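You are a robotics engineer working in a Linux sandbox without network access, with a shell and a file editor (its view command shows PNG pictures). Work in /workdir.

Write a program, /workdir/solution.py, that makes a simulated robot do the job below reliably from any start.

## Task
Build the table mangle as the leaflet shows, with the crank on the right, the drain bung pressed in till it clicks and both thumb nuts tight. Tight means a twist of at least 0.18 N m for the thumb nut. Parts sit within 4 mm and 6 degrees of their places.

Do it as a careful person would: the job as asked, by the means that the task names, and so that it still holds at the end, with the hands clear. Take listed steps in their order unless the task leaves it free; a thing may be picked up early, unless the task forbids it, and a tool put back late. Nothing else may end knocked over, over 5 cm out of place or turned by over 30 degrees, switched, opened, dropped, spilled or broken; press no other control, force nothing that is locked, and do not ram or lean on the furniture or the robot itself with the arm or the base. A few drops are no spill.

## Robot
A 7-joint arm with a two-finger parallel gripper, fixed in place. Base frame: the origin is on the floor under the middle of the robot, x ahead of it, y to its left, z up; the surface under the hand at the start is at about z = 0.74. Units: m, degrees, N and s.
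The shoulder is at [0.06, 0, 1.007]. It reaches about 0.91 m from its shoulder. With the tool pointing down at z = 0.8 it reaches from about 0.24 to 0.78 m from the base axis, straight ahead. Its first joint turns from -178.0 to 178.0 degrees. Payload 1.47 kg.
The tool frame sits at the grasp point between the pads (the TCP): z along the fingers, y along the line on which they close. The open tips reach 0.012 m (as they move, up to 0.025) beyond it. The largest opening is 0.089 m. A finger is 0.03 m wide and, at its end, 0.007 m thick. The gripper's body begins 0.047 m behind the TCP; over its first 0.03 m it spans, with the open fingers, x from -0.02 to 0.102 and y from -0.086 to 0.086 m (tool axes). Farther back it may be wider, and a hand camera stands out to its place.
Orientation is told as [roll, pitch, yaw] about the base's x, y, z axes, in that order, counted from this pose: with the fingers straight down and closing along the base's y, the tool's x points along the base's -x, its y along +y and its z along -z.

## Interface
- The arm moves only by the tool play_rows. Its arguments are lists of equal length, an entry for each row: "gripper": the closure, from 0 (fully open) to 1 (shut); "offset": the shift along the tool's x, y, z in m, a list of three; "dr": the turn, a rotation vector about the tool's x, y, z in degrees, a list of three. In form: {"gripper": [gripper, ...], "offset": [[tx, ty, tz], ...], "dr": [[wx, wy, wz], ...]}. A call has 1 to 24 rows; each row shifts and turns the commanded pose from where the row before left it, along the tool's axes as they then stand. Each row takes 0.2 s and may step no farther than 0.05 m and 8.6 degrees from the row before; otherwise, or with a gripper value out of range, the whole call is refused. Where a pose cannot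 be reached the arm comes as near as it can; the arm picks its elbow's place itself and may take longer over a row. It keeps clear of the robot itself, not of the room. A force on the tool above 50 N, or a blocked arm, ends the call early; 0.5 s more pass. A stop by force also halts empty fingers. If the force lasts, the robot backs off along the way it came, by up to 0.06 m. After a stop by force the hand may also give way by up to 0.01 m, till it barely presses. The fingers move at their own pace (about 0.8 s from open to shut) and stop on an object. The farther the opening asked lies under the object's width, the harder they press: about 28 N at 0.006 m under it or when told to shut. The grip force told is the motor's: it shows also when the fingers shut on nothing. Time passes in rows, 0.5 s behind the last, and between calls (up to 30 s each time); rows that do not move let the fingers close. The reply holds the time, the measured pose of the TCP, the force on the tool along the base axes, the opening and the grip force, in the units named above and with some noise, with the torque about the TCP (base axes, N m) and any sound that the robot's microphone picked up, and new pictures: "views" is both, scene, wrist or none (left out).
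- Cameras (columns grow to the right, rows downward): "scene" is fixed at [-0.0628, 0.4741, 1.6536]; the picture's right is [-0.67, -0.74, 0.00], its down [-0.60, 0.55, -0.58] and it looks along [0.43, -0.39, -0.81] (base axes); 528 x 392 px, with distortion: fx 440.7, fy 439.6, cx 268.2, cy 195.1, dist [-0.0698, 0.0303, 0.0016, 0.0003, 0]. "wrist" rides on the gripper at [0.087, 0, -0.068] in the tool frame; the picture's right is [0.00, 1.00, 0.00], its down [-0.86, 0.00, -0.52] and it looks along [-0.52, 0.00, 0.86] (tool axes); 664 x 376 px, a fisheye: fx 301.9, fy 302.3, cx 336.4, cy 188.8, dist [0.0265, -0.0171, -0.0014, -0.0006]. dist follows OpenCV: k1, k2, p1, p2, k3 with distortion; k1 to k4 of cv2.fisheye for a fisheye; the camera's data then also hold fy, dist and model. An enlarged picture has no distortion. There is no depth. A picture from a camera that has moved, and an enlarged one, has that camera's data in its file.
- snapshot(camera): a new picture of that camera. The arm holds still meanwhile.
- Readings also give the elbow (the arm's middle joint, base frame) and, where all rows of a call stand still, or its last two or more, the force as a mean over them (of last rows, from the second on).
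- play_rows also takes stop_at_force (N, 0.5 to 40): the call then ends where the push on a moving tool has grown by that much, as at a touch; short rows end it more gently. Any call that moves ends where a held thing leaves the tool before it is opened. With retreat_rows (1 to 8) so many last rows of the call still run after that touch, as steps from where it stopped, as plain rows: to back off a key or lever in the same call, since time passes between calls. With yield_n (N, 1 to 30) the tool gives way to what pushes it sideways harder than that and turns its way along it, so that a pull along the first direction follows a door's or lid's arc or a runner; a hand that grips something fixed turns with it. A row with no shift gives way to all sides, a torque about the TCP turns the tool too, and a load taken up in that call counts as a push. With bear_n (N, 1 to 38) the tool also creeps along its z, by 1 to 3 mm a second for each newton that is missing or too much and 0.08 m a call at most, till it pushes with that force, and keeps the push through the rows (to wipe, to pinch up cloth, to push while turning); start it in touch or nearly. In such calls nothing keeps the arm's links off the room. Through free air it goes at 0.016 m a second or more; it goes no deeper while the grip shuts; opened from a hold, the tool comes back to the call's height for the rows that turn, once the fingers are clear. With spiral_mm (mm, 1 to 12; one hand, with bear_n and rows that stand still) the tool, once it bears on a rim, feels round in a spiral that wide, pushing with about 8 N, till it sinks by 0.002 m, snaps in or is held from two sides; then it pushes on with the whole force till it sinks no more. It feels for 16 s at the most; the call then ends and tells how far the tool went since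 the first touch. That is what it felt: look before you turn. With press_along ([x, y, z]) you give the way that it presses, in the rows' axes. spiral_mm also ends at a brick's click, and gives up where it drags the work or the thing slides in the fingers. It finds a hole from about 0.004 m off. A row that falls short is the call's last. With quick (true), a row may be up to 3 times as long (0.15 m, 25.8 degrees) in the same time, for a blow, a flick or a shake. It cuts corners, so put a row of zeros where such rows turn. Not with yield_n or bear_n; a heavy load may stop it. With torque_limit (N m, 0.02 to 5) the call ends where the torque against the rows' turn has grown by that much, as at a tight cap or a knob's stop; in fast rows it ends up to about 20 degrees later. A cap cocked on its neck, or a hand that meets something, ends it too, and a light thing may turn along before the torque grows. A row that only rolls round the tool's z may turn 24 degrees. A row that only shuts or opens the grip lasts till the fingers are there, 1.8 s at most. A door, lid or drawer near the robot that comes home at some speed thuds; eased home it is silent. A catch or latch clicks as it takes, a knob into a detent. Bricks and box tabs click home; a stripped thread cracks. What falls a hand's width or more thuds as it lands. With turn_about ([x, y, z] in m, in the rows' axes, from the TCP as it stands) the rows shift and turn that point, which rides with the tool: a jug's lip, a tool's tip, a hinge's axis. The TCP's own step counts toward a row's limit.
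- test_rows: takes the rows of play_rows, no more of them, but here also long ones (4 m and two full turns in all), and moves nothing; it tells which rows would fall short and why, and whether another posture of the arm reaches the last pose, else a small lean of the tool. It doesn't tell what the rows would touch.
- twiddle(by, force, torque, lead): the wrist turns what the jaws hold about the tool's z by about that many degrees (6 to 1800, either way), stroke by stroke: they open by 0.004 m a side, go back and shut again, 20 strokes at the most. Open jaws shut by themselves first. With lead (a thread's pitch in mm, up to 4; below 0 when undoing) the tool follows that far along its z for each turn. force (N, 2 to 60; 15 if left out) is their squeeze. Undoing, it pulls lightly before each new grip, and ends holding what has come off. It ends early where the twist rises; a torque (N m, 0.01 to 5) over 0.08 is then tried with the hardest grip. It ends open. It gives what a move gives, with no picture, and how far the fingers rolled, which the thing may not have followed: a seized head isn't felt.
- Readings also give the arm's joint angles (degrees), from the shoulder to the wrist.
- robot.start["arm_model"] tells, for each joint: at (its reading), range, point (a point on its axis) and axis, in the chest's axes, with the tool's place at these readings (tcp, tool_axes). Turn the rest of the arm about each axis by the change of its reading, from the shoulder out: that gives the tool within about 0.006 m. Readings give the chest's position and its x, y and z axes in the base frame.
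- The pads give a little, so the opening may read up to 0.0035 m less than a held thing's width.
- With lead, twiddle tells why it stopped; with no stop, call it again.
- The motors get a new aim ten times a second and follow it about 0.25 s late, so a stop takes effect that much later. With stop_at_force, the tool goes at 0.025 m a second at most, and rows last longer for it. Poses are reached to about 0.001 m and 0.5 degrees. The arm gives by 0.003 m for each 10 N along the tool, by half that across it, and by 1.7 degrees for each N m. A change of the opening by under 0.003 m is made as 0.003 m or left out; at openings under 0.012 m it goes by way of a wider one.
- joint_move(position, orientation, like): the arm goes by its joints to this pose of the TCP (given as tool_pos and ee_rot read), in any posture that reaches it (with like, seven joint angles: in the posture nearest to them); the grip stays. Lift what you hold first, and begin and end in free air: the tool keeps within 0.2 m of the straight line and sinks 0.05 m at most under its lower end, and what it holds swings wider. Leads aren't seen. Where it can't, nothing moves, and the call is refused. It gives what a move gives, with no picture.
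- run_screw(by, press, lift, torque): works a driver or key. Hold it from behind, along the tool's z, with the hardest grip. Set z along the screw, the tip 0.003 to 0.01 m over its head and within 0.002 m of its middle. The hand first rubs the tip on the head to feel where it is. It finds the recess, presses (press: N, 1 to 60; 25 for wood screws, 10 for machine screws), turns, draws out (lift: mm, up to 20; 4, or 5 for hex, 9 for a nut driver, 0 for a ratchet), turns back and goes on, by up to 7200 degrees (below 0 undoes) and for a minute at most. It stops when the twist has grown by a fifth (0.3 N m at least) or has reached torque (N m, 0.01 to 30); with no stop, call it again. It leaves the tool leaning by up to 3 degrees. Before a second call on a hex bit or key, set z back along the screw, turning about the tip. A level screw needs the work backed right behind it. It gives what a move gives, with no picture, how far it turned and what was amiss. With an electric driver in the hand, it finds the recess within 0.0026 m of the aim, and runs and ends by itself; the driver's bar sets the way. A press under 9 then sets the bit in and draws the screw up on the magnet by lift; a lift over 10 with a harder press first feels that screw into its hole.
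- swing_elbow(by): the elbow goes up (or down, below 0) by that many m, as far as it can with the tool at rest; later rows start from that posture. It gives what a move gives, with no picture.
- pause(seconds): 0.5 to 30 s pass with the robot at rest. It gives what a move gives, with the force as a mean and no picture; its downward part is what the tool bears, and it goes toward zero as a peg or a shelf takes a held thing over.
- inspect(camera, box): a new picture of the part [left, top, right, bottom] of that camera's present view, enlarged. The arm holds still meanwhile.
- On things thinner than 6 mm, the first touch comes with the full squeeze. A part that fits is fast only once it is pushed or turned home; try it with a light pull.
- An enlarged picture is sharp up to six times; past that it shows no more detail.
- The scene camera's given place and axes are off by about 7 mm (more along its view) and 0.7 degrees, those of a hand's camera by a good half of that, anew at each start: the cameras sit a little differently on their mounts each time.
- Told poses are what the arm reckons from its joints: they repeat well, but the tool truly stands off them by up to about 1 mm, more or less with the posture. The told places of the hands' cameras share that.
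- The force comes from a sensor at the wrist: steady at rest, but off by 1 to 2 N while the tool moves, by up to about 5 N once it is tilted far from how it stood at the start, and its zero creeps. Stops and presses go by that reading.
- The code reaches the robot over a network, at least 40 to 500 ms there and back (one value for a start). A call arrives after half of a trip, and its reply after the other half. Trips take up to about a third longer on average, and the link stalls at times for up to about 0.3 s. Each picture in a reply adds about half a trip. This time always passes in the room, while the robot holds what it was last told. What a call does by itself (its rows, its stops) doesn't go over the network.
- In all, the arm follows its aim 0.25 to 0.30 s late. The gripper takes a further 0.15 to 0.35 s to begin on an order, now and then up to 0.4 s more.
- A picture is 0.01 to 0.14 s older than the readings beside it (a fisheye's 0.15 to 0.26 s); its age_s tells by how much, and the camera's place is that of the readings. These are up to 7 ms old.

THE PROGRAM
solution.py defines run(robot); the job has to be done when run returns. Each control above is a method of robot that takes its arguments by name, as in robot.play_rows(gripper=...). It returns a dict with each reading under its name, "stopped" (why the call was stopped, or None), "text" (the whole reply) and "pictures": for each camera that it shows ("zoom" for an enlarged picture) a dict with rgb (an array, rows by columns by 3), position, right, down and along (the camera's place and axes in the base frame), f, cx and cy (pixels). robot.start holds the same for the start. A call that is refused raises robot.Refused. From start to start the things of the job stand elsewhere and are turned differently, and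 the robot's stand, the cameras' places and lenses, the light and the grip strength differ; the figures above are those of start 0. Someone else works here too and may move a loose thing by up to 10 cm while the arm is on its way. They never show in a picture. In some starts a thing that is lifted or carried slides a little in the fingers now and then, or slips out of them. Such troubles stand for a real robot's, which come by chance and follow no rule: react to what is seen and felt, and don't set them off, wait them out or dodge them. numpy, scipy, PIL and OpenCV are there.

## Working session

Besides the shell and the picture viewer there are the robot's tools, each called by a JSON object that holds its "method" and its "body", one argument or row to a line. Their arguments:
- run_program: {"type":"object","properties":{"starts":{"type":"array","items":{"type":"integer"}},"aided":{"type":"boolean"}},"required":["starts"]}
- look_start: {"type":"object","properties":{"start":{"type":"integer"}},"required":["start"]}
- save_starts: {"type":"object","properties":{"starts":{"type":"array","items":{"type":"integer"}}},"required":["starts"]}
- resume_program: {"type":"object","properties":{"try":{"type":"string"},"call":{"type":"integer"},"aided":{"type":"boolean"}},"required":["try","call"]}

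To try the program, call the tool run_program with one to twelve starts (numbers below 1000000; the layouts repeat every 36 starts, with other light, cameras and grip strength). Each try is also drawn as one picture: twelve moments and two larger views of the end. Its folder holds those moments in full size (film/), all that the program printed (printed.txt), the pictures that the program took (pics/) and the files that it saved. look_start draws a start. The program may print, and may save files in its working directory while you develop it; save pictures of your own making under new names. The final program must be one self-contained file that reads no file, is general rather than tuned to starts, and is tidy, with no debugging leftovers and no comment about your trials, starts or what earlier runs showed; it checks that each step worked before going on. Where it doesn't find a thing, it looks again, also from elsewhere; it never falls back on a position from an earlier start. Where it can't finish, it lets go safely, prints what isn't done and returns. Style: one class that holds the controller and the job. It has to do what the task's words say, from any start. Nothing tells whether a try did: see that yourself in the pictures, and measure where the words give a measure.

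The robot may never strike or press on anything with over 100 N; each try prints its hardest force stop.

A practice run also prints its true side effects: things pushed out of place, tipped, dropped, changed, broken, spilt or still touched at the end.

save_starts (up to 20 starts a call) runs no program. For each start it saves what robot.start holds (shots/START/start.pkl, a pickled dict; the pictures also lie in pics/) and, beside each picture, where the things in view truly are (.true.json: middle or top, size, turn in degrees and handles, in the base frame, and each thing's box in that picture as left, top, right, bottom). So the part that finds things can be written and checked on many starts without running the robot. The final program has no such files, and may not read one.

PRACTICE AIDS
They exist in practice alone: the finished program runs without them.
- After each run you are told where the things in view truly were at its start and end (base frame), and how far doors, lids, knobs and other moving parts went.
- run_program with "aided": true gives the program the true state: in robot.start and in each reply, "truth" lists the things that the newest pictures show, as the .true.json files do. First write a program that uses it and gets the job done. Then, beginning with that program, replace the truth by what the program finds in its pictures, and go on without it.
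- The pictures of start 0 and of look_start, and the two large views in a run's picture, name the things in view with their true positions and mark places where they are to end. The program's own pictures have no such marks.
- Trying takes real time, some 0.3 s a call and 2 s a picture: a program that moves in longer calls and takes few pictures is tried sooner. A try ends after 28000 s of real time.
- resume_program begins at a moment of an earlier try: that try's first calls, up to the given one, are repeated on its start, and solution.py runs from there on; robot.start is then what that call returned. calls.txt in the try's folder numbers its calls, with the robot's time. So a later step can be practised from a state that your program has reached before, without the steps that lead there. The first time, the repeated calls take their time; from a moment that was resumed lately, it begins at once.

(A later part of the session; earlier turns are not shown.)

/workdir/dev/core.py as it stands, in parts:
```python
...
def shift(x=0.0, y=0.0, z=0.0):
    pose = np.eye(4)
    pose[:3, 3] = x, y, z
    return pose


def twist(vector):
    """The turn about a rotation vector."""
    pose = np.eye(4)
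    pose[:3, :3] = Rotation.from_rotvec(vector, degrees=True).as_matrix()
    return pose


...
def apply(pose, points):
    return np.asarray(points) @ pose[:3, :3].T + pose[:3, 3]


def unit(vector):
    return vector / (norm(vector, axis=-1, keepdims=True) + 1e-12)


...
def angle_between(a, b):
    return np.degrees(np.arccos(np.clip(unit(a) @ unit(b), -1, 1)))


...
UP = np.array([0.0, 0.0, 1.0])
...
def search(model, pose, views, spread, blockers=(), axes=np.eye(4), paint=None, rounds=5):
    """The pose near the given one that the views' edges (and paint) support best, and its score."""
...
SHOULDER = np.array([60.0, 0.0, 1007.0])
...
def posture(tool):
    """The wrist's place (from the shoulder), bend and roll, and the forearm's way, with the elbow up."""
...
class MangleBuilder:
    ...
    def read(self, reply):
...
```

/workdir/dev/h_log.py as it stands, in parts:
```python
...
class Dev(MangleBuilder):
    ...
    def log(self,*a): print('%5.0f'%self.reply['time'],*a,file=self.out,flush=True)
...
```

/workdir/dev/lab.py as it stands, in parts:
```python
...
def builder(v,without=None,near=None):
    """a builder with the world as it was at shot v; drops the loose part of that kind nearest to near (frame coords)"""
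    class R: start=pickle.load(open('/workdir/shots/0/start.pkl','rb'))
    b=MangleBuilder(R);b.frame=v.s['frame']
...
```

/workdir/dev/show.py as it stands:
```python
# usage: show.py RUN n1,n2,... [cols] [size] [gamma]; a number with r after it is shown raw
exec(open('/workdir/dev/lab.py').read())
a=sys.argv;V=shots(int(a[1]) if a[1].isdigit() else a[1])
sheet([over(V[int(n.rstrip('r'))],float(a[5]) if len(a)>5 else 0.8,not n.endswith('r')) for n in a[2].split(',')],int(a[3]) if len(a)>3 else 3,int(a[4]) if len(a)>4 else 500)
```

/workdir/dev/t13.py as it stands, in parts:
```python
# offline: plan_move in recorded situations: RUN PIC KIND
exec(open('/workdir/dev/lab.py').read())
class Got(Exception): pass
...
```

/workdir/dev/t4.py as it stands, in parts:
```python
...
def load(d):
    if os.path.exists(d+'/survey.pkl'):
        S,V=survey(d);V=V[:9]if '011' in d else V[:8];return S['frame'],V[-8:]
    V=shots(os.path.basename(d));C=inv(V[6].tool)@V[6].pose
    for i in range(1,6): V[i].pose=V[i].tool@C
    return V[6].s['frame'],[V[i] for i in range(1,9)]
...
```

View /tmp/a.png

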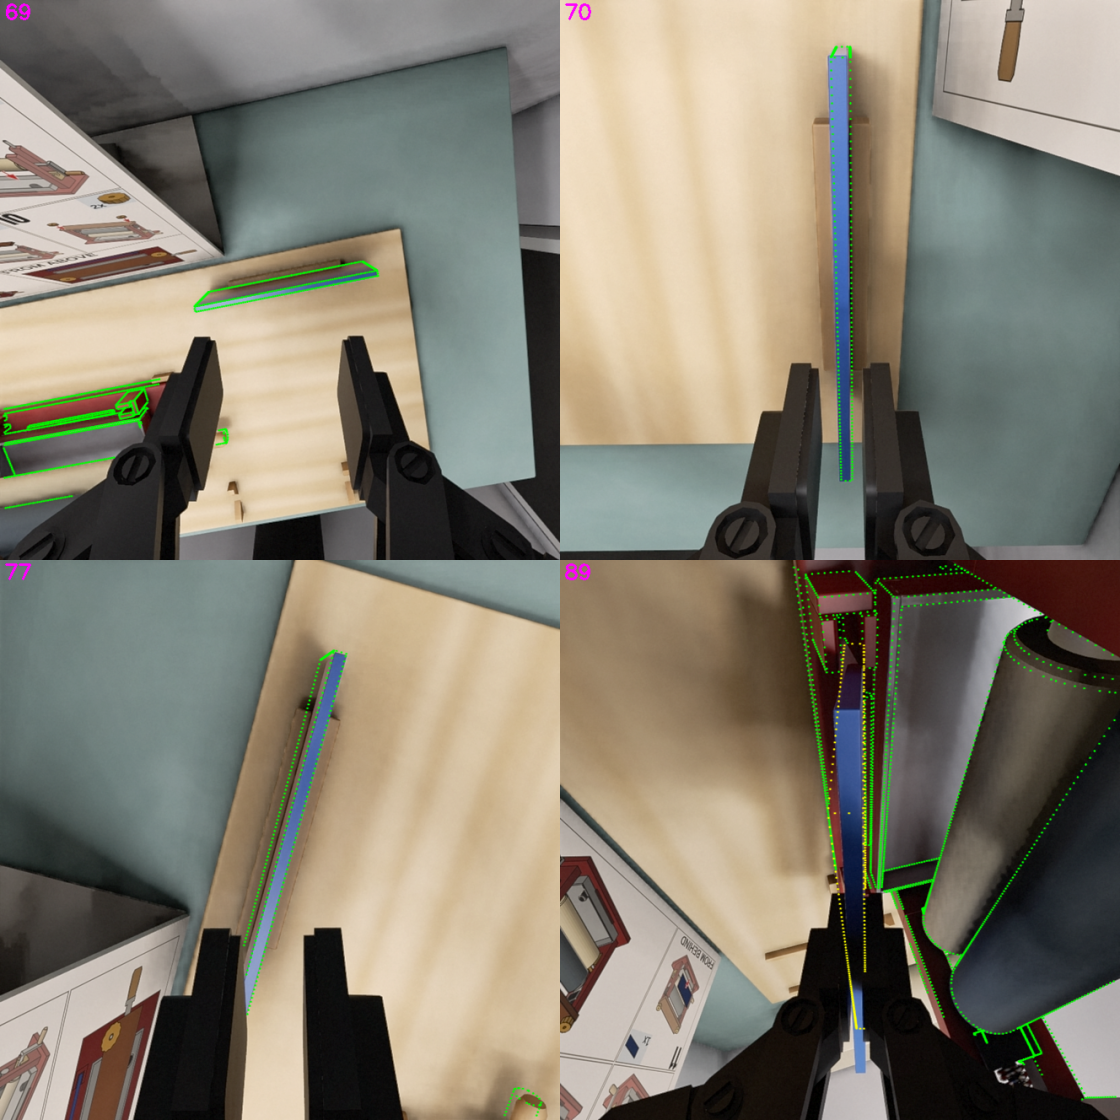

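```bash
cd /workdir; sed -n '/== 5/,$p' runs/033_start38/log.txt | cut -c1-200 | head -48; python3 dev/show.py 033_start38 42,51,68,69,70,71 3 460
```

```text
  432 == 5 fit_plain_roller () call 199 real 541
  438   plan cost 1.8 lift 0.0 take [-270.0 40.9 28.1 | 0.2 -0.0 180.0] grip [-26.0 0.0 5.2 | 180.0 0.0 0.0] 0.1s
  443   FORGET plain roller [-270.0 40.9 28.1 | 0.2 -0.0 180.0] pic 42 merit 1.00 firm 0.13
  443 SAY Trouble: the plain roller is not where it was. pic 42 call 203
  456    frame 0.86 827 [0.1 0.5 0.1 | 0.0 0.0 0.0]
  456   seat plain roller pic 43 merit 0.04 sup 0.31 n 389 off 1.7 [-1.3 -1.2 113.0 | -0.0 0.2 -1.8]
  467   stock () {} ['plain roller[-269.9 40.6 28.0 | -0.0 0.1 -0.2]'] missing [] 0.2s
  483   FORGET plain roller [-269.9 40.6 28.0 | -0.0 0.1 -0.2] pic 49 merit 0.69 firm 0.84
  483     match plain roller 0.83 sup 0.88 n 1299 [-270.0 40.3 28.4 | -0.0 -0.1 -0.0] pics [47, 48, 49]
  488   plan cost 1.8 lift 0.0 take [-270.0 40.3 28.4 | -0.1 0.0 180.0] grip [-26.0 0.0 5.2 | 180.0 0.0 0.0] 0.1s
  492   FORGET plain roller [-270.0 40.3 28.4 | -0.1 0.0 180.0] pic 51 merit 0.92 firm 0.08
  492 SAY Trouble: the plain roller is not where it was. pic 51 call 225
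  506    frame 0.86 818 [0.2 -0.2 0.1 | 0.0 0.0 0.0]
  506   seat plain roller pic 52 merit 0.03 sup 0.29 n 389 off 2.3 [-1.6 -1.6 113.2 | -0.0 0.3 -1.5]
  518   stock () {} ['plain roller[-270.4 40.8 28.1 | -0.0 0.3 -0.2]'] missing [] 0.2s
  533   FORGET plain roller [-270.4 40.8 28.1 | -0.0 0.3 -0.2] pic 58 merit 0.70 firm 0.84
  533     match plain roller 0.84 sup 0.90 n 1303 [-270.3 40.6 28.2 | -0.0 -0.1 -0.0] pics [56, 57, 58]
  538   plan cost 1.8 lift 0.0 take [-270.3 40.6 28.2 | -0.1 0.0 180.0] grip [-26.0 0.0 5.2 | 180.0 0.0 0.0] 0.1s
  548    sink 43.5 left 0.0 F [ 0.4  0.3 -0.5] 
  552   picked pic 60 merit 0.91 firm 0.80 moved [-0.1 -0.0 -0.1 | -0.0 -0.2 -0.0] gap 43.7 F [ 0.4  0.5 -5. ] grip 21.1
  560    ROBOT stopped in row 7: the held thing left the tool; the commanded pose is now the measured one [26.1 56.0 242.8 | -0.1 -179.7 -0.0] [-17.4, 6.3, 18.6, 105.6, -1.9, 68.4, -88.1]
  560   SLIP plain roller after 8.7 s, 539 mm [0.2 56.0 237.4 | 0.4 -0.0 179.9] call 256
  560   FORGET plain roller [0.2 56.0 237.4 | 0.4 -0.0 179.9] pic 60 merit 0.91 firm 0.80
  560 SAY Trouble: the plain roller slipped out of the fingers. pic 60 call 256
  573    frame 0.89 869 [-0.0 0.2 0.0 | 0.0 0.0 -0.0]
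  573   seat plain roller pic 61 merit 0.03 sup 0.29 n 384 off 3.7 [-3.1 -2.1 112.8 | -0.0 0.3 -1.5]
  591     match plain roller 0.39 sup 0.56 n 1400 [6.6 182.4 13.2 | -0.1 -4.0 -1.7] pics [62, 63, 64, 65]
  591     match plain roller 0.31 sup 0.49 n 1345 [2.6 175.9 26.6 | -0.4 -9.9 -4.4] pics [62, 63, 64, 65]
  591   stock () {'fallen': True} [] missing ['plain roller'] 2.4s
  605   stock () {} ['plain roller[3.7 179.2 23.2 | 0.0 -0.0 -0.3]'] missing [] 0.4s
  620   FORGET plain roller [3.7 179.2 23.2 | 0.0 -0.0 -0.3] pic 71 merit 0.67 firm 0.86
  620     match plain roller 0.65 sup 0.80 n 1371 [4.1 179.8 22.4 | -0.0 -0.4 -0.3] pics [69, 70, 71]
  625   plan None 0.7s
  625 SAY Trouble: the hand has no room to take the plain roller. pic 72 call 285
  642   plan None 0.7s
  642 SAY Trouble: the hand has no room to take the plain roller. pic 73 call 292
  657   plan None 0.8s
  657 SAY Trouble: the hand has no room to take the plain roller. pic 74 call 298
  672   plan None 0.7s
  672 SAY Trouble: the hand has no room to take the plain roller. pic 75 call 304
  688   plan None 0.8s
  688 SAY Trouble: the hand has no room to take the plain roller. pic 76 call 310
  688 SAY Stopped: a step went wrong too often. Not done: the plain roller, the left pressure block, the right pressure block, the left spring, the right spring, the top bar, the left thumb nut, the r
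  699 mem 339 cpu 56
```

View /tmp/a.png

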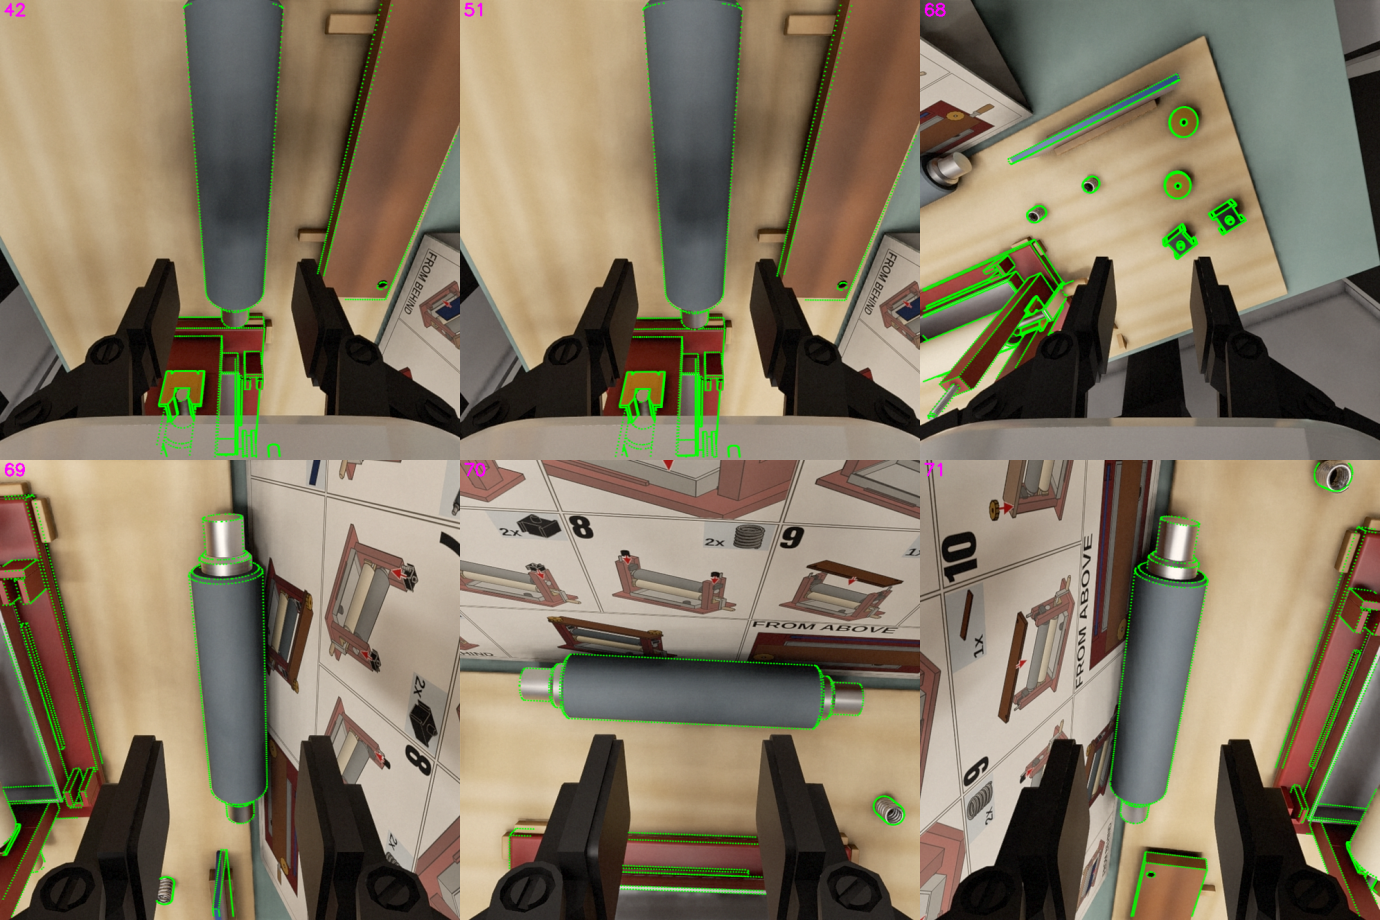

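```bash
cd /workdir; python3 - <<'EOF'
import json
for n in (0,1,2,5):
  for c in ('scene',):
    for x in json.load(open(f'shots/{n}/pics/000_{c}.true.json'))['things']:
        if 'mangle' in x['name'] or x['name'] not in ('drip pan','crank roller','plain roller','bronze bearing','pressure block','pressure spring','top bar','splash guard','thumb nut','drain bung'): print(n,{k:v for k,v in x.items() if k!='box'})
EOF
sed -n '/== 1 /,$p' runs/033_start41/log.txt | cut -c1-250 | head -24; sed -n '/== 9 /,$p' runs/033_start37/log.txt | cut -c1-200 | sed -n 1,50p
```

```text
0 {'name': 'mangle leaflet', 'centre': [0.675, 0.03, 0.883], 'size': [0.42, 0.145, 0.287], 'yaw': -90.0, 'tilt': 0, 'foot_top_z': [0.74, 1.027]}
0 {'name': 'mangle frame', 'centre': [0.414, 0.03, 0.846], 'size': [0.25, 0.128, 0.195], 'yaw': -90.0, 'tilt': 0, 'foot_top_z': [0.749, 0.944]}
1 {'name': 'mangle frame', 'centre': [0.414, 0.08, 0.846], 'size': [0.25, 0.128, 0.195], 'yaw': -90.0, 'tilt': 0, 'foot_top_z': [0.749, 0.944]}
1 {'name': 'mangle board', 'centre': [0.43, 0.08, 0.751], 'size': [0.8, 0.33, 0.023], 'yaw': -90.0, 'tilt': 0, 'foot_top_z': [0.74, 0.763]}
2 {'name': 'mangle frame', 'centre': [0.514, 0.03, 0.846], 'size': [0.25, 0.128, 0.195], 'yaw': -90.0, 'tilt': 0, 'foot_top_z': [0.749, 0.944]}
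2 {'name': 'mangle board', 'centre': [0.53, 0.03, 0.751], 'size': [0.8, 0.33, 0.023], 'yaw': -90.0, 'tilt': 0, 'foot_top_z': [0.74, 0.763]}
5 {'name': 'mangle frame', 'centre': [0.342, 0.385, 0.846], 'size': [0.25, 0.128, 0.195], 'yaw': -45.0, 'tilt': 0, 'foot_top_z': [0.749, 0.944]}
5 {'name': 'mangle board', 'centre': [0.354, 0.396, 0.751], 'size': [0.8, 0.33, 0.023], 'yaw': -45.0, 'tilt': 0, 'foot_top_z': [0.74, 0.763]}
   95 == 1 fit_bung () call 45 real 116
  102   ends pic 15 [-88.5 -128.3 8.1 | -91.2 52.0 91.2]
  102   plan None 0.0s
  102   move aside [-88.5 -128.3 8.1 | -91.2 52.0 91.2] -> [-369.9 -123.5 8.5 | -31.8 85.9 31.8] grip [-21.0 0.0 13.0 | 127.3 -0.0 127.3] 0.9s
  113    sink 16.9 left 0.0 F [-0.2  0.1  0.3] 
  117   picked pic 16 merit 1.09 firm 0.76 moved [0.0 -0.6 -0.6 | -0.0 0.0 0.0] gap 16.4 F [-0.2 -0.1  0.1] grip 20.5
  121    hold bung pic 17 0.86 139 [ 0.  -0.2 -0.3] [ 0. -0. -0.] alt 0.86/0.89 [ 0.2 -0.2 -0.5] [-0. -0. -0.]
  125    sink 21.0 left 7.2 F [-0.1 -0.5  0.5] [-370.0 -123.1 8.1 | -32.0 85.9 31.6]
  125    carried 9.2 s 320 mm top 30
  144   FORGET bung [-369.9 -123.5 8.5 | -31.8 85.9 31.8] pic 20 merit 1.09 firm 0.76
  144     match bung 0.79 sup 0.79 n 715 [-369.8 -123.1 8.6 | -103.3 -38.8 -103.3] pics [18, 19, 20]
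  153   ends pic 22 [-369.9 -123.2 8.4 | -103.5 -38.7 -103.5]
  153   plan cost 17.8 lift 2.2 take [-369.9 -123.2 8.4 | -103.5 -38.7 -103.5] grip [20.6 0.0 34.5 | 172.6 0.0 -51.1] 0.3s
  158    ROBOT the forearm leant on something, up to 24 N / stopped in row 16: the arm was blocked; the commanded pose is now the measured one [-346.2 -100.3 131.7 | 38.6 -122.8 24.6] [17.0, 71.2, 78.6, 105.4, -18.7, 54.3, -77.8]
  158 SAY Trouble: stopped in row 16: the arm was blocked; the commanded pose is now the measured one. pic 22 call 76
  159    ROBOT the forearm leant on something, up to 4 N [-345.7 -100.8 171.8 | 38.4 -122.8 24.7] [16.0, 68.5, 82.1, 104.7, -16.5, 57.1, -75.7]
  178   ends pic 24 [-369.3 -123.5 8.2 | -103.4 -38.7 -103.4]
  178   plan cost 17.9 lift 2.2 take [-369.3 -123.5 8.2 | -103.4 -38.7 -103.4] grip [20.6 0.0 34.5 | 172.6 0.0 -51.1] 0.3s
  183    ROBOT the forearm leant on something, up to 48 N / stopped in row 18: the arm was blocked (forearm on something outside); the commanded pose is now the measured one [-347.0 -97.0 116.2 | 44.8 -116.6 21.9] [24.4, 56.3, 63.9, 104.4, 9.5, 52.8,
  183 SAY Trouble: stopped in row 18: the arm was blocked (forearm on something outside); the commanded pose is now the measured one. pic 24 call 86
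  184    ROBOT the forearm leant on something, up to 11 N [-346.6 -96.9 155.3 | 44.6 -116.7 21.9] [22.5, 52.9, 67.0, 104.0, 10.9, 55.7, -103.4]
  200   ends pic 26 [-369.5 -123.2 8.0 | -103.5 -38.7 -103.5]
  200   plan cost 17.9 lift 2.2 take [-369.5 -123.2 8.0 | -103.5 -38.7 -103.5] grip [20.6 0.0 34.5 | 172.6 0.0 -51.1] 0.3s
  205    ROBOT the forearm leant on something, up to 27 N / stopped in row 18: the arm was blocked (forearm on something outside); the commanded pose is now the measured one [-346.6 -98.3 115.2 | 44.6 -116.5 22.4] [25.1, 55.6, 62.9, 104.2, 10.8, 53.3
  654 == 9 fit_spring (1,) call 323 real 834
  659   plan cost 11.8 lift 7.7 take [232.7 118.8 -0.4 | 0.0 0.0 66.5] grip [0.0 0.0 41.5 | 180.0 0.0 0.0] 3.3s
  669    sink 8.1 left 0.0 F [-0.9  1.1  0. ] 
  672   picked pic 72 merit 0.76 firm 0.80 moved [0.3 -0.3 -0.3 | 0.0 0.0 17.9] gap 15.6 F [-0.9  1.  -0.4] grip 21.0
  675    ROBOT heard: thud / stopped in row 10: the held thing left the tool; the commanded pose is now the measured one [127.2 19.1 265.7 | -141.1 -111.6 -0.7] [-96.0, 65.5, 122.9, 124.7, -51.2, 99.7
  675   SLIP spring after 3.6 s, 274 mm [127.4 19.4 224.3 | 0.2 -0.6 76.6] call 333
  675   FORGET spring [127.4 19.4 224.3 | 0.2 -0.6 76.6] pic 72 merit 0.76 firm 0.80
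  675 SAY Trouble: the spring slipped out of the fingers. pic 72 call 333
  690    frame 0.76 569 [-0.6 -0.9 0.0 | 0.0 0.0 0.0]
  690   seat spring pic 73 merit 0.16 sup 0.38 n 120 off 3.9 [103.7 -3.6 148.1 | 0.3 -0.0 1.0]
  711     match spring 0.73 sup 0.89 n 116 [-62.3 36.0 14.9 | 126.5 1.2 -127.0] pics [74, 75, 76, 77]
  711   stock () {'fallen': True} [] missing ['spring'] 3.7s
  726   stock () {} [] missing ['spring'] 1.1s
  740   stock () {} ['spring[242.7 5.8 -0.8 | 0.0 0.0 -23.0]'] missing [] 1.0s
  740   stock () {'fallen': True} [] missing [] 0.0s
  751   FORGET spring [242.7 5.8 -0.8 | 0.0 0.0 -23.0] pic 86 merit 0.10 firm 0.20
  751     match spring 0.53 sup 0.72 n 365 [244.9 -8.1 7.2 | -64.3 -72.4 -64.3] pics [84, 85, 86]
  758   plan None 0.1s
  758   move aside [244.9 -8.1 7.2 | -64.3 -72.4 -64.3] -> [229.1 35.6 7.7 | 125.6 -3.5 125.6] grip [21.0 -0.0 10.9 | -0.0 -90.0 -0.0] 0.7s
  767    sink 15.7 left 0.0 F [-1.   1.1  0.3] 
  771   picked pic 88 merit 0.77 firm 0.88 moved [-0.1 0.1 0.3 | -0.9 -0.0 -0.0] gap 14.4 F [-0.9  1.1  0. ] grip 16.6
  776    hold spring pic 89 1.00 54 [ 0.   0.  -0.5] [-0. -0. -0.] alt 1.00/1.00 [ 0.6 -0.  -1. ] [-0.  0. -0.]
  780    sink 21.0 left 7.2 F [-1.   1.1  1. ] [229.1 36.0 7.7 | 125.6 -3.6 125.6]
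  780    carried 9.8 s 88 mm top 29
  800   FORGET spring [229.1 35.6 7.7 | 125.6 -3.5 125.6] pic 92 merit 0.77 firm 0.88
  800     match spring 0.40 sup 0.62 n 362 [229.6 38.8 7.0 | 120.5 -13.5 120.5] pics [90, 91, 92]
  807   plan None 0.1s
  807   move aside [229.6 38.8 7.0 | 120.5 -13.5 120.5] -> [229.4 67.4 7.7 | 120.5 -13.5 120.5] grip [21.0 0.0 10.9 | 0.0 -90.0 0.0] 0.8s
  817    sink 16.0 left 0.0 F [-0.7  1.2  0.3] 
  821   picked pic 94 merit 0.57 firm 0.69 moved [-0.1 2.6 -0.2 | 4.7 0.0 0.0] gap 14.4 F [-0.9  1.2 -0.1] grip 16.9
  823    hold spring pic 95 0.98 54 [ 0.  -0.1 -0.6] [ 0. -0. -0.] alt 0.98/1.00 [ 0.6 -0.1 -1.4] [-0. -0. -0.]
  831    sink 21.0 left 6.6 F [-0.9  1.1  0.9] [229.4 67.3 7.5 | 120.4 -13.4 120.3]
  831    carried 10.6 s 88 mm top 29
  850   FORGET spring [229.4 67.4 7.7 | 120.5 -13.5 120.5] pic 98 merit 0.57 firm 0.69
  850     match spring 0.46 sup 0.70 n 354 [250.9 62.2 7.4 | -9.3 -89.6 -9.3] pics [96, 97, 98]
  858   plan None 0.1s
  858   move aside [250.9 62.2 7.4 | -9.3 -89.6 -9.3] -> [249.6 70.1 7.7 | 22.0 -88.0 22.0] grip [21.0 -0.0 10.9 | -127.3 0.0 127.3] 0.8s
  870    sink 15.8 left 0.0 F [-1.   0.9  0.3] 
  873   picked pic 100 merit 0.65 firm 0.78 moved [0.4 1.3 -0.3 | 3.6 0.0 0.0] gap 14.4 F [-0.7  1.1  0. ] grip 17.0
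  876    hold spring pic 101 1.00 54 [ 0.  -0.  -0.3] [-0.  -0.  -0.1] alt 1.00/1.00 [ 0.2 -0.1 -0.5] [-0.  0. -0.]
  880    sink 21.0 left 7.7 F [-0.8  1.3  0.7] [249.4 70.2 8.2 | 21.8 -88.0 22.2]
  880    carried 7.8 s 59 mm top 29
  898   FORGET spring [249.6 70.1 7.7 | 22.0 -88.0 22.0] pic 104 merit 0.65 firm 0.78
  898     match spring 0.48 sup 0.68 n 365 [248.6 70.5 5.9 | 22.4 -88.0 22.4] pics [102, 103, 104]
  905   plan None 0.1s
  905   move aside [248.6 70.5 5.9 | 22.4 -88.0 22.4] -> [249.6 70.2 7.7 | 22.4 -88.0 22.4] grip [21.0 0.0 10.9 | 127.3 0.0 -127.3] 0.9s
  913    sink 15.2 left 0.0 F [-0.7  0.9  0.2] 
  917   picked pic 106 merit 0.58 firm 0.74 moved [-0.2 1.9 1.7 | 9.3 0.0 0.0] gap 14.4 F [-0.8  0.8 -0.2] grip 17.1
  919    hold spring pic 107 0.95 55 [ 0.  -0.1 -1.1] [-0.  -0.  -0.2] alt 0.73/0.95 [ 0.  -0.1 -1.1] [-0. -0. -0.]
  927    settle [-0.   0.8 -0. ] 8
```

View /workdir/runs/033_start41/film.png

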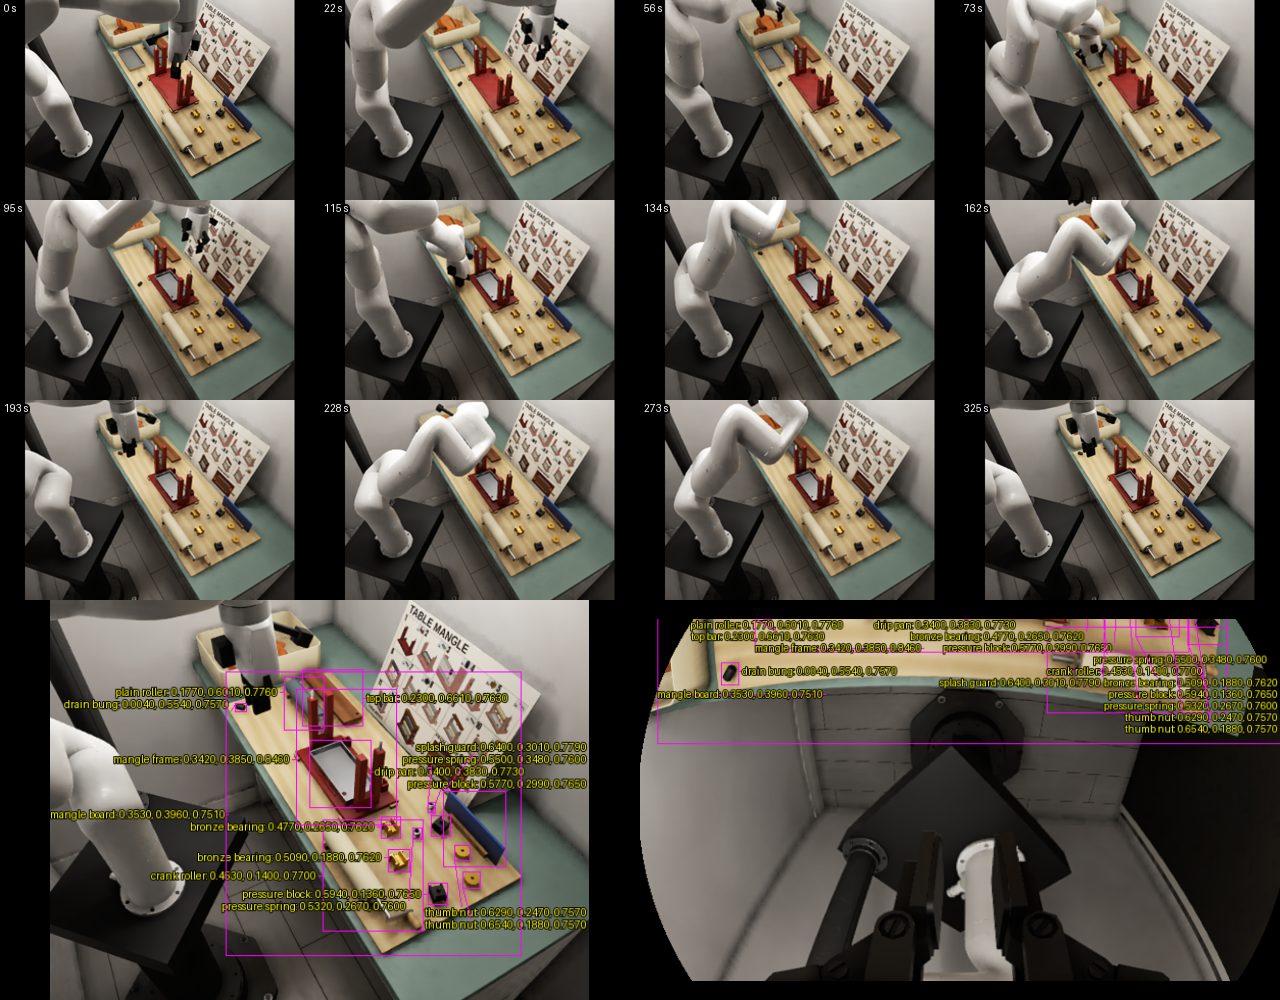

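```bash
cd /workdir; sed -n '/== 0 /,/== 2 /p' runs/033_start43/log.txt | cut -c1-170 | grep -v "frame 0\|ROBOT touch" | head -64; sed -n '/== 1 /,/== 2 /p' runs/033_start34/log.txt | cut -c1-330 | head -8; python3 dev/t14.py "('033_start37',93,'spring')" | grep -v "^    [a-z]"
```

```text
   40 == 0 fit_pan () call 20 real 59
   56   ends pic 10 [-291.2 -80.5 -0.4 | 0.1 -0.5 0.1]
   56   plan cost 5.1 lift 0.0 take [-291.2 -80.5 -0.4 | 0.1 -0.5 0.1] grip [26.0 -0.0 18.6 | 0.0 180.0 0.0] 0.2s
   64    sink 18.3 left 0.0 F [ 0.1 -0.2  0.1] 
   68   picked pic 11 merit 0.94 firm 0.84 moved [-0.1 -0.6 0.2 | -0.2 0.5 -0.1] gap 86.1 F [ 0.2 -0.1 -1.3] grip 27.4
   76    hold pan pic 12 0.88 619 [-0.   0.3 -0.7] [-0.  -0.2 -0.1] alt 0.88/0.89 [-0.1  0.2 -0.7] [-0. -0. -0.]
   84    sink 33.3 left 4.0 F [0.6 0.  0.2] [0.2 0.1 15.3 | 0.1 0.1 0.1]
   86    bear 6.0 [-2.02  0.16  4.03] [26.2 -0.1 32.5 | 0.1 180.0 0.5] [-0.9, 7.7, 1.5, 143.4, -0.4, 28.6, -89.2]
   88    hold pan pic 13 0.90 620 [-0.   0.   0.1] [ 0.  -0.2 -0. ] alt 0.90/0.89 [-0.1 -0.   0.1] [-0. -0. -0.]
   97    sink 33.1 left 3.6 F [ 0.3 -0.2 -0.2] [-0.1 0.1 14.9 | 0.3 -0.2 0.2]
   98    bear 6.0 [-1.26 -0.06  4.42] [25.7 -0.2 32.4 | -0.1 179.9 0.5] [-0.9, 7.7, 1.6, 143.5, -0.6, 28.5, -89.0]
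  101    hold pan pic 14 0.90 620 [-0. -0. -0.] [-0.  -0.1  0. ] alt 0.90/0.90 [-0.1 -0.1 -0. ] [-0. -0.  0.]
  108    sink 33.2 left 4.0 F [ 0.7 -0.4  0. ] [-0.8 1.2 15.2 | 0.0 -0.2 0.2]
  110    bear 6.0 [-1.97  0.    4.16] [25.1 1.0 32.4 | 0.1 180.0 0.5] [-1.0, 7.9, 1.7, 143.2, -0.4, 28.6, -89.0]
  112    hold pan pic 15 0.90 620 [-0.  0.  0.] [-0.  -0.1  0. ] alt 0.90/0.90 [-0.1 -0.   0. ] [-0. -0.  0.]
  121    sink 33.3 left 4.1 F [-0.1 -0.3  0.3] [0.0 -0.3 15.2 | -0.1 -0.3 0.1]
  122    bear 6.0 [-1.87  0.1   3.9 ] [25.9 -0.6 32.4 | 0.1 180.0 0.3] [-1.2, 7.6, 1.8, 143.5, -0.5, 28.6, -89.0]
  125    hold pan pic 16 0.88 620 [-0. -0.  0.] [-0. -0.  0.] alt 0.88/0.88 [-0.1 -0.   0. ] [-0. -0.  0.]
  125    frame 1.00 46 [-0.7 -0.2 -0.0 | 0.0 0.0 -0.0]
  132    sink 32.7 left 7.3 F [ 0.2 -0.2 -0.1] [1.9 0.5 18.4 | 0.2 -0.3 0.1]
  134    bear 6.0 [-1.16 -0.85  4.05] [27.8 0.7 35.5 | 0.2 179.8 0.2] [-1.1, 7.4, 1.5, 143.0, -0.9, 29.5, -88.8]
  136    hold pan pic 17 0.89 621 [-0.   0.   0.2] [ 0.  -0.2 -0. ] alt 0.89/0.89 [-0.1 -0.   0.1] [-0. -0. -0.]
  144    sink 32.8 left 4.0 F [ 0.5 -0.1  0. ] [-1.3 0.5 15.2 | 0.4 -0.1 -0.1]
  146    bear 6.0 [-1.23 -0.03  4.57] [24.7 0.2 32.6 | -0.4 -179.7 -0.5] [-1.2, 7.8, 1.8, 143.4, 0.2, 28.6, -89.4]
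  149 SAY Trouble: the pan does not go in. pic 17 call 80
  154    hold pan pic 18 0.89 621 [ 0.  -0.1 -0. ] [ 0. -0. -0.] alt 0.89/0.90 [ 0.1 -0.1 -0. ] [-0. -0. -0.]
  163    sink 21.0 left 7.8 F [-1.3 -0.6  2.1] [-291.2 -81.3 0.7 | 0.1 -0.0 0.2]
  163    carried 95.6 s 1448 mm top 55
  179   ends pic 20 [-290.5 -80.5 -0.1 | 0.3 -0.1 0.2]
  179   plan cost 5.2 lift 0.0 take [-290.5 -80.5 -0.1 | 0.3 -0.1 0.2] grip [26.0 -0.0 18.6 | 0.0 180.0 0.0] 0.2s
  183   FORGET pan [-290.5 -80.5 -0.1 | 0.3 -0.1 0.2] pic 21 merit 0.06 firm 0.08
  183 SAY Trouble: the pan is not where it was. pic 21 call 100
  195   seat pan pic 22 merit 0.07 sup 0.25 n 742 off 4.5 [3.2 3.0 13.7 | -0.4 -0.0 -0.0]
  205   stock () {} ['pan[-241.0 -60.8 0.2 | 0.0 -0.4 -179.8]'] missing [] 0.6s
  221   FORGET pan [-241.0 -60.8 0.2 | 0.0 -0.4 -179.8] pic 28 merit 0.19 firm 0.32
  221     match pan 0.77 sup 0.77 n 2494 [-240.3 -61.4 0.2 | 0.6 0.0 0.9] pics [26, 27, 28]
  229   ends pic 30 [-240.6 -62.1 -0.6 | 0.0 -0.3 0.9]
  229   plan cost 5.2 lift 0.0 take [-240.6 -62.1 -0.6 | 0.0 -0.3 0.9] grip [26.0 -0.0 18.6 | 0.0 180.0 0.0] 0.2s
  242    sink 18.2 left 0.0 F [0.3 0.  0. ] 
  246   picked pic 31 merit 0.82 firm 0.66 moved [0.5 0.0 -0.0 | -0.0 0.1 -0.0] gap 86.1 F [ 0.1  0.  -1.4] grip 27.9
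  254    hold pan pic 32 0.96 624 [0.  0.2 1.9] [-0.1 -2.7 -0.1] alt 0.47/0.96 [0.  0.2 1.9] [-0. -3. -0.]
  260    sink 33.5 left 0.0 F [-1.1  0.2  4.4] [0.6 0.9 14.1 | 0.2 -0.0 0.0]
  260    carried 14.7 s 641 mm top 56
  268   seat pan pic 33 merit 0.95 sup 0.90 n 746 off 1.0 [0.3 0.9 13.7 | 0.1 -0.1 -0.1]
  268 == 1 fit_bung () call 147 real 347
  275   ends pic 35 [-73.8 -116.8 7.9 | -92.7 50.4 92.7]
  275   plan None 0.0s
  275   move aside [-73.8 -116.8 7.9 | -92.7 50.4 92.7] -> [-230.5 -46.1 8.5 | 102.2 40.2 -102.2] grip [-20.8 0.0 13.0 | -69.3 69.3 -69.3] 1.4s
  284    sink 15.9 left 0.0 F [ 0.  -0.1  0.2] 
  287   picked pic 36 merit 1.06 firm 0.73 moved [0.1 -0.2 -0.1 | 0.3 0.0 -0.0] gap 25.6 F [ 0.1 -0.1  0. ] grip 27.5
  292    hold bung pic 37 0.89 199 [-0.   0.5 -0.6] [ 0.  -0.  -0.1] alt 0.89/0.89 [-0.7  0.6  0.1] [  0. -19.  -0.]
  298    sink 21.0 left 7.2 F [-0.1 -0.1  0.6] [-230.0 -46.0 8.8 | 102.5 40.1 -102.2]
  298    carried 11.6 s 224 mm top 30
  313   FORGET bung [-230.5 -46.1 8.5 | 102.2 40.2 -102.2] pic 40 merit 1.06 firm 0.73
  313     match bung 0.86 sup 0.77 n 759 [-229.7 -45.5 8.5 | 33.4 -85.4 33.4] pics [38, 39, 40]
  322   ends pic 42 [-229.1 -45.5 8.3 | 33.5 -85.4 33.5]
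  322   plan cost 20.5 lift 2.2 take [-229.1 -45.5 8.3 | 33.5 -85.4 33.5] grip [20.6 0.0 34.5 | 172.6 0.0 -51.1] 0.3s
  335    sink 18.2 left 0.0 F [ 0.1  0.5 -3. ] 
  338   picked pic 43 merit 0.82 firm 0.86 moved [-0.0 0.1 2.5 | 0.3 0.0 0.0] gap 16.8 F [ 0.3  0.3 -3.3] grip 19.1
  348    hold bung pic 44 0.67 180 [1.7 0.6 0.3] [-0.  12.8  0. ] alt 0.48/0.67 [1.7 0.6 0.3] [-0. 13.  0.]
  348    frame 1.00 68 [1.1 -0.8 -0.2 | 0.0 0.0 -0.0]
  351    sink 4.4 left 0.0 F [0.4 0.4 3.8] [54.8 -26.7 16.6 | -0.1 -0.4 119.7]
  351    carried 13.9 s 684 mm top 135
  358   seat bung pic 45 merit 0.07 sup 0.22 n 178 off 4.8 [55.6 -22.3 12.9 | 0.2 0.2 -0.0]
  100 == 1 fit_bung () call 47 real 123
  107   ends pic 15 [-105.7 -92.4 8.0 | 80.6 61.2 -80.6]
  107   plan cost 22.0 lift 2.2 take [-105.7 -92.4 8.0 | 57.6 -76.0 57.6] grip [20.6 0.0 34.5 | 172.6 0.0 -51.1] 0.3s
  112    ROBOT out of reach, approached as far as the arm can: row 9 (row 9: the arm would meet the robot's body; short by 0.002 m and 4.0 degrees) / stopped in row 9: the arm was blocked (arm near the robot's body) [-84.8 -122.4 125.3 | -76.7 -129.0 -30.1] [29.9, -17.0, 56.2, 161.4, -5.3, -4.5, 20.9]
  112 SAY Trouble: stopped in row 9: the arm was blocked (arm near the robot's body); the commanded pose is now the measured one. pic 15 call 52
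  125   ends pic 17 [-105.6 -92.1 7.9 | 57.7 -76.0 57.7]
  125   plan cost 22.0 lift 2.2 take [-105.6 -92.1 7.9 | 57.7 -76.0 57.7] grip [20.6 0.0 34.5 | 172.6 0.0 -51.1] 0.3s
  135    sink 17.5 left 0.0 F [-0.1 -0.7  0.1] 
033_start37 spring [229.6 38.8 7.0 | 120.5 -13.5 120.5]
True 11 0
False 69 64
  -0.5 [0.0 0.0 28.7 | 112.4 -140.6 -0.0] rest [2.4 10.6 7.7 | 59.8 -74.8 59.8] 0 540 []
      0.1 [229.4 67.4 7.7 | 120.5 -13.5 120.5] [10, 10]
      0.1 [230.3 60.0 7.7 | -112.1 -27.1 -112.1] [10, 10]
      0.1 [232.6 57.0 7.7 | -99.4 -43.4 -99.4] [10, 10]
  -0.5 [0.0 0.0 28.7 | 140.6 112.4 0.0] rest [2.4 10.6 7.7 | 59.8 -74.8 59.8] 0 540 []
      0.1 [249.2 59.1 7.7 | -25.7 -87.3 -25.7] [10, 10]
      0.1 [250.6 62.6 7.7 | -10.0 -89.6 -10.0] [10, 10]
      0.1 [249.7 70.0 7.7 | 21.3 -88.2 21.3] [10, 10]
  1.1 [-0.8 -3.4 28.5 | -108.4 135.6 7.6] rest [2.4 10.6 7.7 | 59.8 -74.8 59.8] 0 540 []
      0.0 [229.2 33.6 7.7 | -123.6 -7.8 -123.6] [10, 10]
      0.0 [230.3 30.0 7.7 | -112.1 -27.1 -112.1] [10, 10]
      0.0 [232.6 27.0 7.7 | -99.4 -43.4 -99.4] [10, 10]
  1.1 [-0.8 -3.4 28.5 | -136.5 -109.1 -9.5] rest [2.4 10.6 7.7 | 59.8 -74.8 59.8] 0 540 []
      0.1 [250.6 62.6 7.7 | -10.0 -89.6 -10.0] [10, 10]
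      0.1 [229.4 37.4 7.7 | 120.5 -13.5 120.5] [10, 10]
      0.1 [249.2 29.1 7.7 | -25.7 -87.3 -25.7] [10, 10]
```

```bash
cd /workdir; cat > dev/t15.py <<'EOF'
exec(open('/workdir/dev/lab.py').read())
import re
am=pickle.load(open('/workdir/shots/0/start.pkl','rb'))['arm_model']
J=am['joints'] if isinstance(am,dict) and 'joints' in am else am
def fk(q):
    T=np.eye(4);pts=[]
    for j,a in zip(J,q):
        p=np.array(j['point'])*1000;pts.append(apply(T,p)+[0,0,1007.2])
        T=T@shift(*p)@twist(np.array(j['axis'])*(a-j['at']))@shift(*-p)
    return pts
def P(s): v=[float(x) for x in s.replace('|',' ').split()];return shift(*v[:3])@twist(v[3:])
rows=[]
for f in sorted(glob.glob('/workdir/runs/03*/log.txt')+glob.glob('/workdir/runs/02[6-9]*/log.txt')):
    t=open(f).read();m=re.search(r'\d frame \[([^\]]*)\]',t)
    if not m: continue
    F=P(m.group(1))
    for a,b in re.findall(r'\[([-\d. ]+\|[-\d. ]+)\] \[([-\d., ]+,[-\d., ]+)\]',t):
        tool=F@P(a);q=eval(b);pts=fk(q);w=posture(tool)[0];e=pts[3]-SHOULDER
        n=unit(w);up=unit(UP-n[2]*n);side=np.cross(n,up)
        sw=lambda v:np.degrees(np.arctan2(v@side,v@up))
        rows.append((angle_between(tool[:3,2],-UP),sw(e),sw(-tool[:3,2]),e[2],posture(tool)[2],q,f.split('/')[-2]))
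rows.sort(key=lambda r:r[0]);print(len(rows))
for r in rows[::max(1,len(rows)//25)]+rows[-24::2]: print('lean %.0f swivel %.0f toolplane %.0f elbowz %.0f roll %.0f'%r[:5],r[5],r[6])
a=np.array([r[:5] for r in rows]);s=a[a[:,0]<8];print('vertical: swivel pct',np.percentile(abs(s[:,1]),[50,90,99,100]))
EOF
python3 -c "
import pickle;print(str(pickle.load(open('/workdir/shots/0/start.pkl','rb'))['arm_model'])[:900])"; python3 dev/t15.py
```

```text
{'at': [92.73, -33.28, -68.98, 113.09, -31.22, 81.52, -147.44], 'range': [[-175.0, 175.0], [-116.0, 118.0], [-175.0, 175.0], [-3.0, 181.0], [-175.0, 175.0], [-95.0, 178.0], [-175.0, 175.0]], 'point': [[0.06, 0.0, 0.0], [0.06, 0.0, 0.0], [0.0677, -0.1606, 0.245], [0.1159, -0.1425, 0.2553], [0.4314, 0.0109, 0.2706], [0.4314, 0.0109, 0.2706], [0.4956, 0.0517, 0.1736]], 'axis': [[0.0, 0.0, 1.0], [-0.9989, -0.0477, 0.0], [0.0262, -0.5481, 0.836], [-0.3954, 0.7624, 0.5122], [0.8343, 0.5314, -0.1469], [-0.5373, 0.8434, -0.0006], [0.0008, -0.0002, -1.0]], 'slides': [False, False, False, False, False, False, False], 'tcp': [0.4957, 0.0516, 0.0238], 'tool_axes': [[-1.0, 0.001, -0.0008], [0.001, 1.0, -0.0002], [0.0008, -0.0002, -1.0]]}Traceback (most recent call last):
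  File "/workdir/dev/t15.py", line 18, in <module>
    tool=F@P(a);q=eval(b);pts=fk(q);w=posture(tool)[0];e=pts[3]-SHOULDER
                              ~~^^^
  File "/workdir/dev/t15.py", line 8, in fk
    p=np.array(j['point'])*1000;pts.append(apply(T,p)+[0,0,1007.2])
               ~^^^^^^^^^
TypeError: string indices must be integers, not 'str'
```

```bash
cd /workdir; sed -i "s/^J=am.*/J=[dict(at=a,point=p,axis=x) for a,p,x in zip(am['at'],am['point'],am['axis'])]/" dev/t15.py; python3 dev/t15.py
```

```text
128
lean 0 swivel -0 toolplane 0 elbowz 285 roll 57 (-1.3, 6.9, -1.3, 136.8, 0.5, 36.2, -57.6) 033_start38
lean 0 swivel -6 toolplane -0 elbowz 262 roll 51 (64.4, 18.7, -16.7, 121.5, 7.8, 40.9, -56.9) 032_start24
lean 0 swivel 2 toolplane -0 elbowz 288 roll 149 (34.1, 5.1, 19.5, 111.9, -2.0, 63.4, 150.4) 033_start34
lean 0 swivel 0 toolplane -0 elbowz 284 roll 89 (-1.1, 7.4, 1.5, 143.0, -0.9, 29.5, -88.8) 033_start43
lean 0 swivel -6 toolplane 0 elbowz 296 roll 160 (-5.6, -13.2, 23.6, 130.8, 6.3, 61.5, 155.0) 033_start43
lean 0 swivel 0 toolplane -0 elbowz 283 roll 89 (-1.0, 7.9, 1.7, 143.2, -0.4, 28.6, -89.0) 033_start43
lean 0 swivel 2 toolplane 0 elbowz 289 roll 148 (29.3, 4.1, 18.2, 113.0, -1.2, 63.3, 148.6) 033_start45
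lean 0 swivel 30 toolplane -0 elbowz 235 roll 103 (-9.2, 32.0, 60.6, 121.1, -38.5, 48.5, 129.6) 032_start26
lean 0 swivel 29 toolplane -0 elbowz 228 roll 108 (-21.4, 33.0, 51.1, 89.1, -26.9, 71.2, 124.1) 033_start35
lean 1 swivel -5 toolplane 0 elbowz 297 roll 104 (0.4, -12.9, 18.1, 131.5, 4.8, 60.4, 100.4) 033_start43
lean 1 swivel 7 toolplane 0 elbowz 276 roll 84 (51.2, 12.7, 27.8, 104.2, -6.0, 64.9, 88.3) 033_start34
lean 1 swivel 64 toolplane -1 elbowz 138 roll 56 (-82.8, 61.8, 88.8, 131.3, -69.3, 71.2, -10.3) 033_start35
lean 1 swivel -0 toolplane 1 elbowz 292 roll 156 (-2.0, 1.4, -7.4, 116.4, 0.8, 61.8, 155.4) 033_start35
lean 1 swivel 5 toolplane 1 elbowz 259 roll 149 (63.7, 19.7, 12.0, 93.0, -3.5, 67.9, 151.7) 033_start50
lean 1 swivel -0 toolplane 1 elbowz 291 roll 155 (0.0, 2.0, -9.5, 115.1, 1.1, 63.4, 155.0) 033_start35
lean 1 swivel -1 toolplane -1 elbowz 298 roll 156 (-14.8, -8.2, 5.0, 127.1, -0.1, 60.1, 154.8) 033_start43
lean 2 swivel -6 toolplane -0 elbowz 296 roll 10 (-47.3, -8.6, 35.7, 131.2, 5.6, 58.1, -15.0) 033_start43
lean 15 swivel -1 toolplane -8 elbowz 274 roll 129 (53.1, 13.1, -5.5, 132.5, -17.5, 22.3, -131.4) 031_start24
lean 16 swivel 1 toolplane -8 elbowz 272 roll 127 (41.9, 13.7, 5.5, 131.5, -25.0, 22.7, -124.9) 031_start22
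lean 19 swivel -2 toolplane -9 elbowz 273 roll 121 (54.4, 13.3, -7.5, 133.3, -25.1, 18.5, -123.3) 031_start26
lean 20 swivel 2 toolplane -11 elbowz 272 roll 119 (37.5, 13.8, 9.1, 132.2, -36.4, 21.0, -115.7) 031_start26
lean 25 swivel 0 toolplane -24 elbowz 293 roll 68 (-54.0, 0.1, 6.3, 147.3, -46.3, 33.5, -68.5) 031_start25
lean 35 swivel -14 toolplane -10 elbowz 289 roll 42 (29.9, -17.0, 56.2, 161.4, -5.3, -4.5, 20.9) 033_start34
lean 57 swivel 52 toolplane 57 elbowz 144 roll 134 (24.4, 56.3, 63.9, 104.4, 9.5, 52.8, -105.9) 033_start41
lean 57 swivel 50 toolplane 58 elbowz 163 roll 130 (23.0, 52.3, 66.3, 104.0, 12.1, 56.4, -103.6) 033_start41
lean 57 swivel 52 toolplane 57 elbowz 144 roll 134 (24.5, 56.2, 63.8, 104.3, 10.3, 53.0, -106.0) 033_start41
lean 25 swivel -0 toolplane -20 elbowz 278 roll 34 (57.2, 11.1, -0.7, 129.7, -21.4, 58.0, -33.9) 031_start27
lean 25 swivel -0 toolplane -22 elbowz 264 roll 40 (50.0, 17.4, -0.6, 121.1, -23.8, 58.6, -39.8) 031_start29
lean 27 swivel -4 toolplane 25 elbowz 163 roll 47 (48.5, 46.6, -5.3, 70.5, 27.6, 78.3, 45.6) 031_start24
lean 35 swivel -14 toolplane -10 elbowz 289 roll 42 (29.9, -17.0, 56.2, 161.4, -5.3, -4.5, 20.9) 033_start34
lean 53 swivel 74 toolplane 54 elbowz 85 roll 124 (17.0, 71.2, 78.6, 105.4, -18.7, 54.3, -77.8) 033_start41
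lean 57 swivel 51 toolplane 57 elbowz 161 roll 131 (22.5, 52.9, 67.0, 104.0, 10.9, 55.7, -103.4) 033_start41
lean 57 swivel 50 toolplane 58 elbowz 163 roll 130 (22.5, 52.3, 66.5, 104.0, 11.6, 56.7, -103.0) 033_start41
lean 57 swivel 51 toolplane 57 elbowz 146 roll 134 (24.5, 55.7, 63.4, 104.5, 10.1, 53.8, -105.5) 033_start41
lean 57 swivel 50 toolplane 58 elbowz 163 roll 130 (23.0, 52.3, 66.3, 104.0, 12.1, 56.4, -103.6) 033_start41
lean 57 swivel 51 toolplane 57 elbowz 145 roll 134 (24.9, 55.9, 63.3, 104.2, 10.5, 53.3, -106.1) 033_start41
lean 57 swivel 51 toolplane 58 elbowz 161 roll 130 (22.6, 52.8, 66.9, 104.1, 11.7, 55.8, -103.5) 033_start41
lean 57 swivel 50 toolplane 58 elbowz 162 roll 131 (22.8, 52.5, 66.4, 103.8, 12.5, 56.3, -104.3) 033_start41
vertical: swivel pct [ 4.24422089 32.25342685 65.33875267 72.63607021]
```

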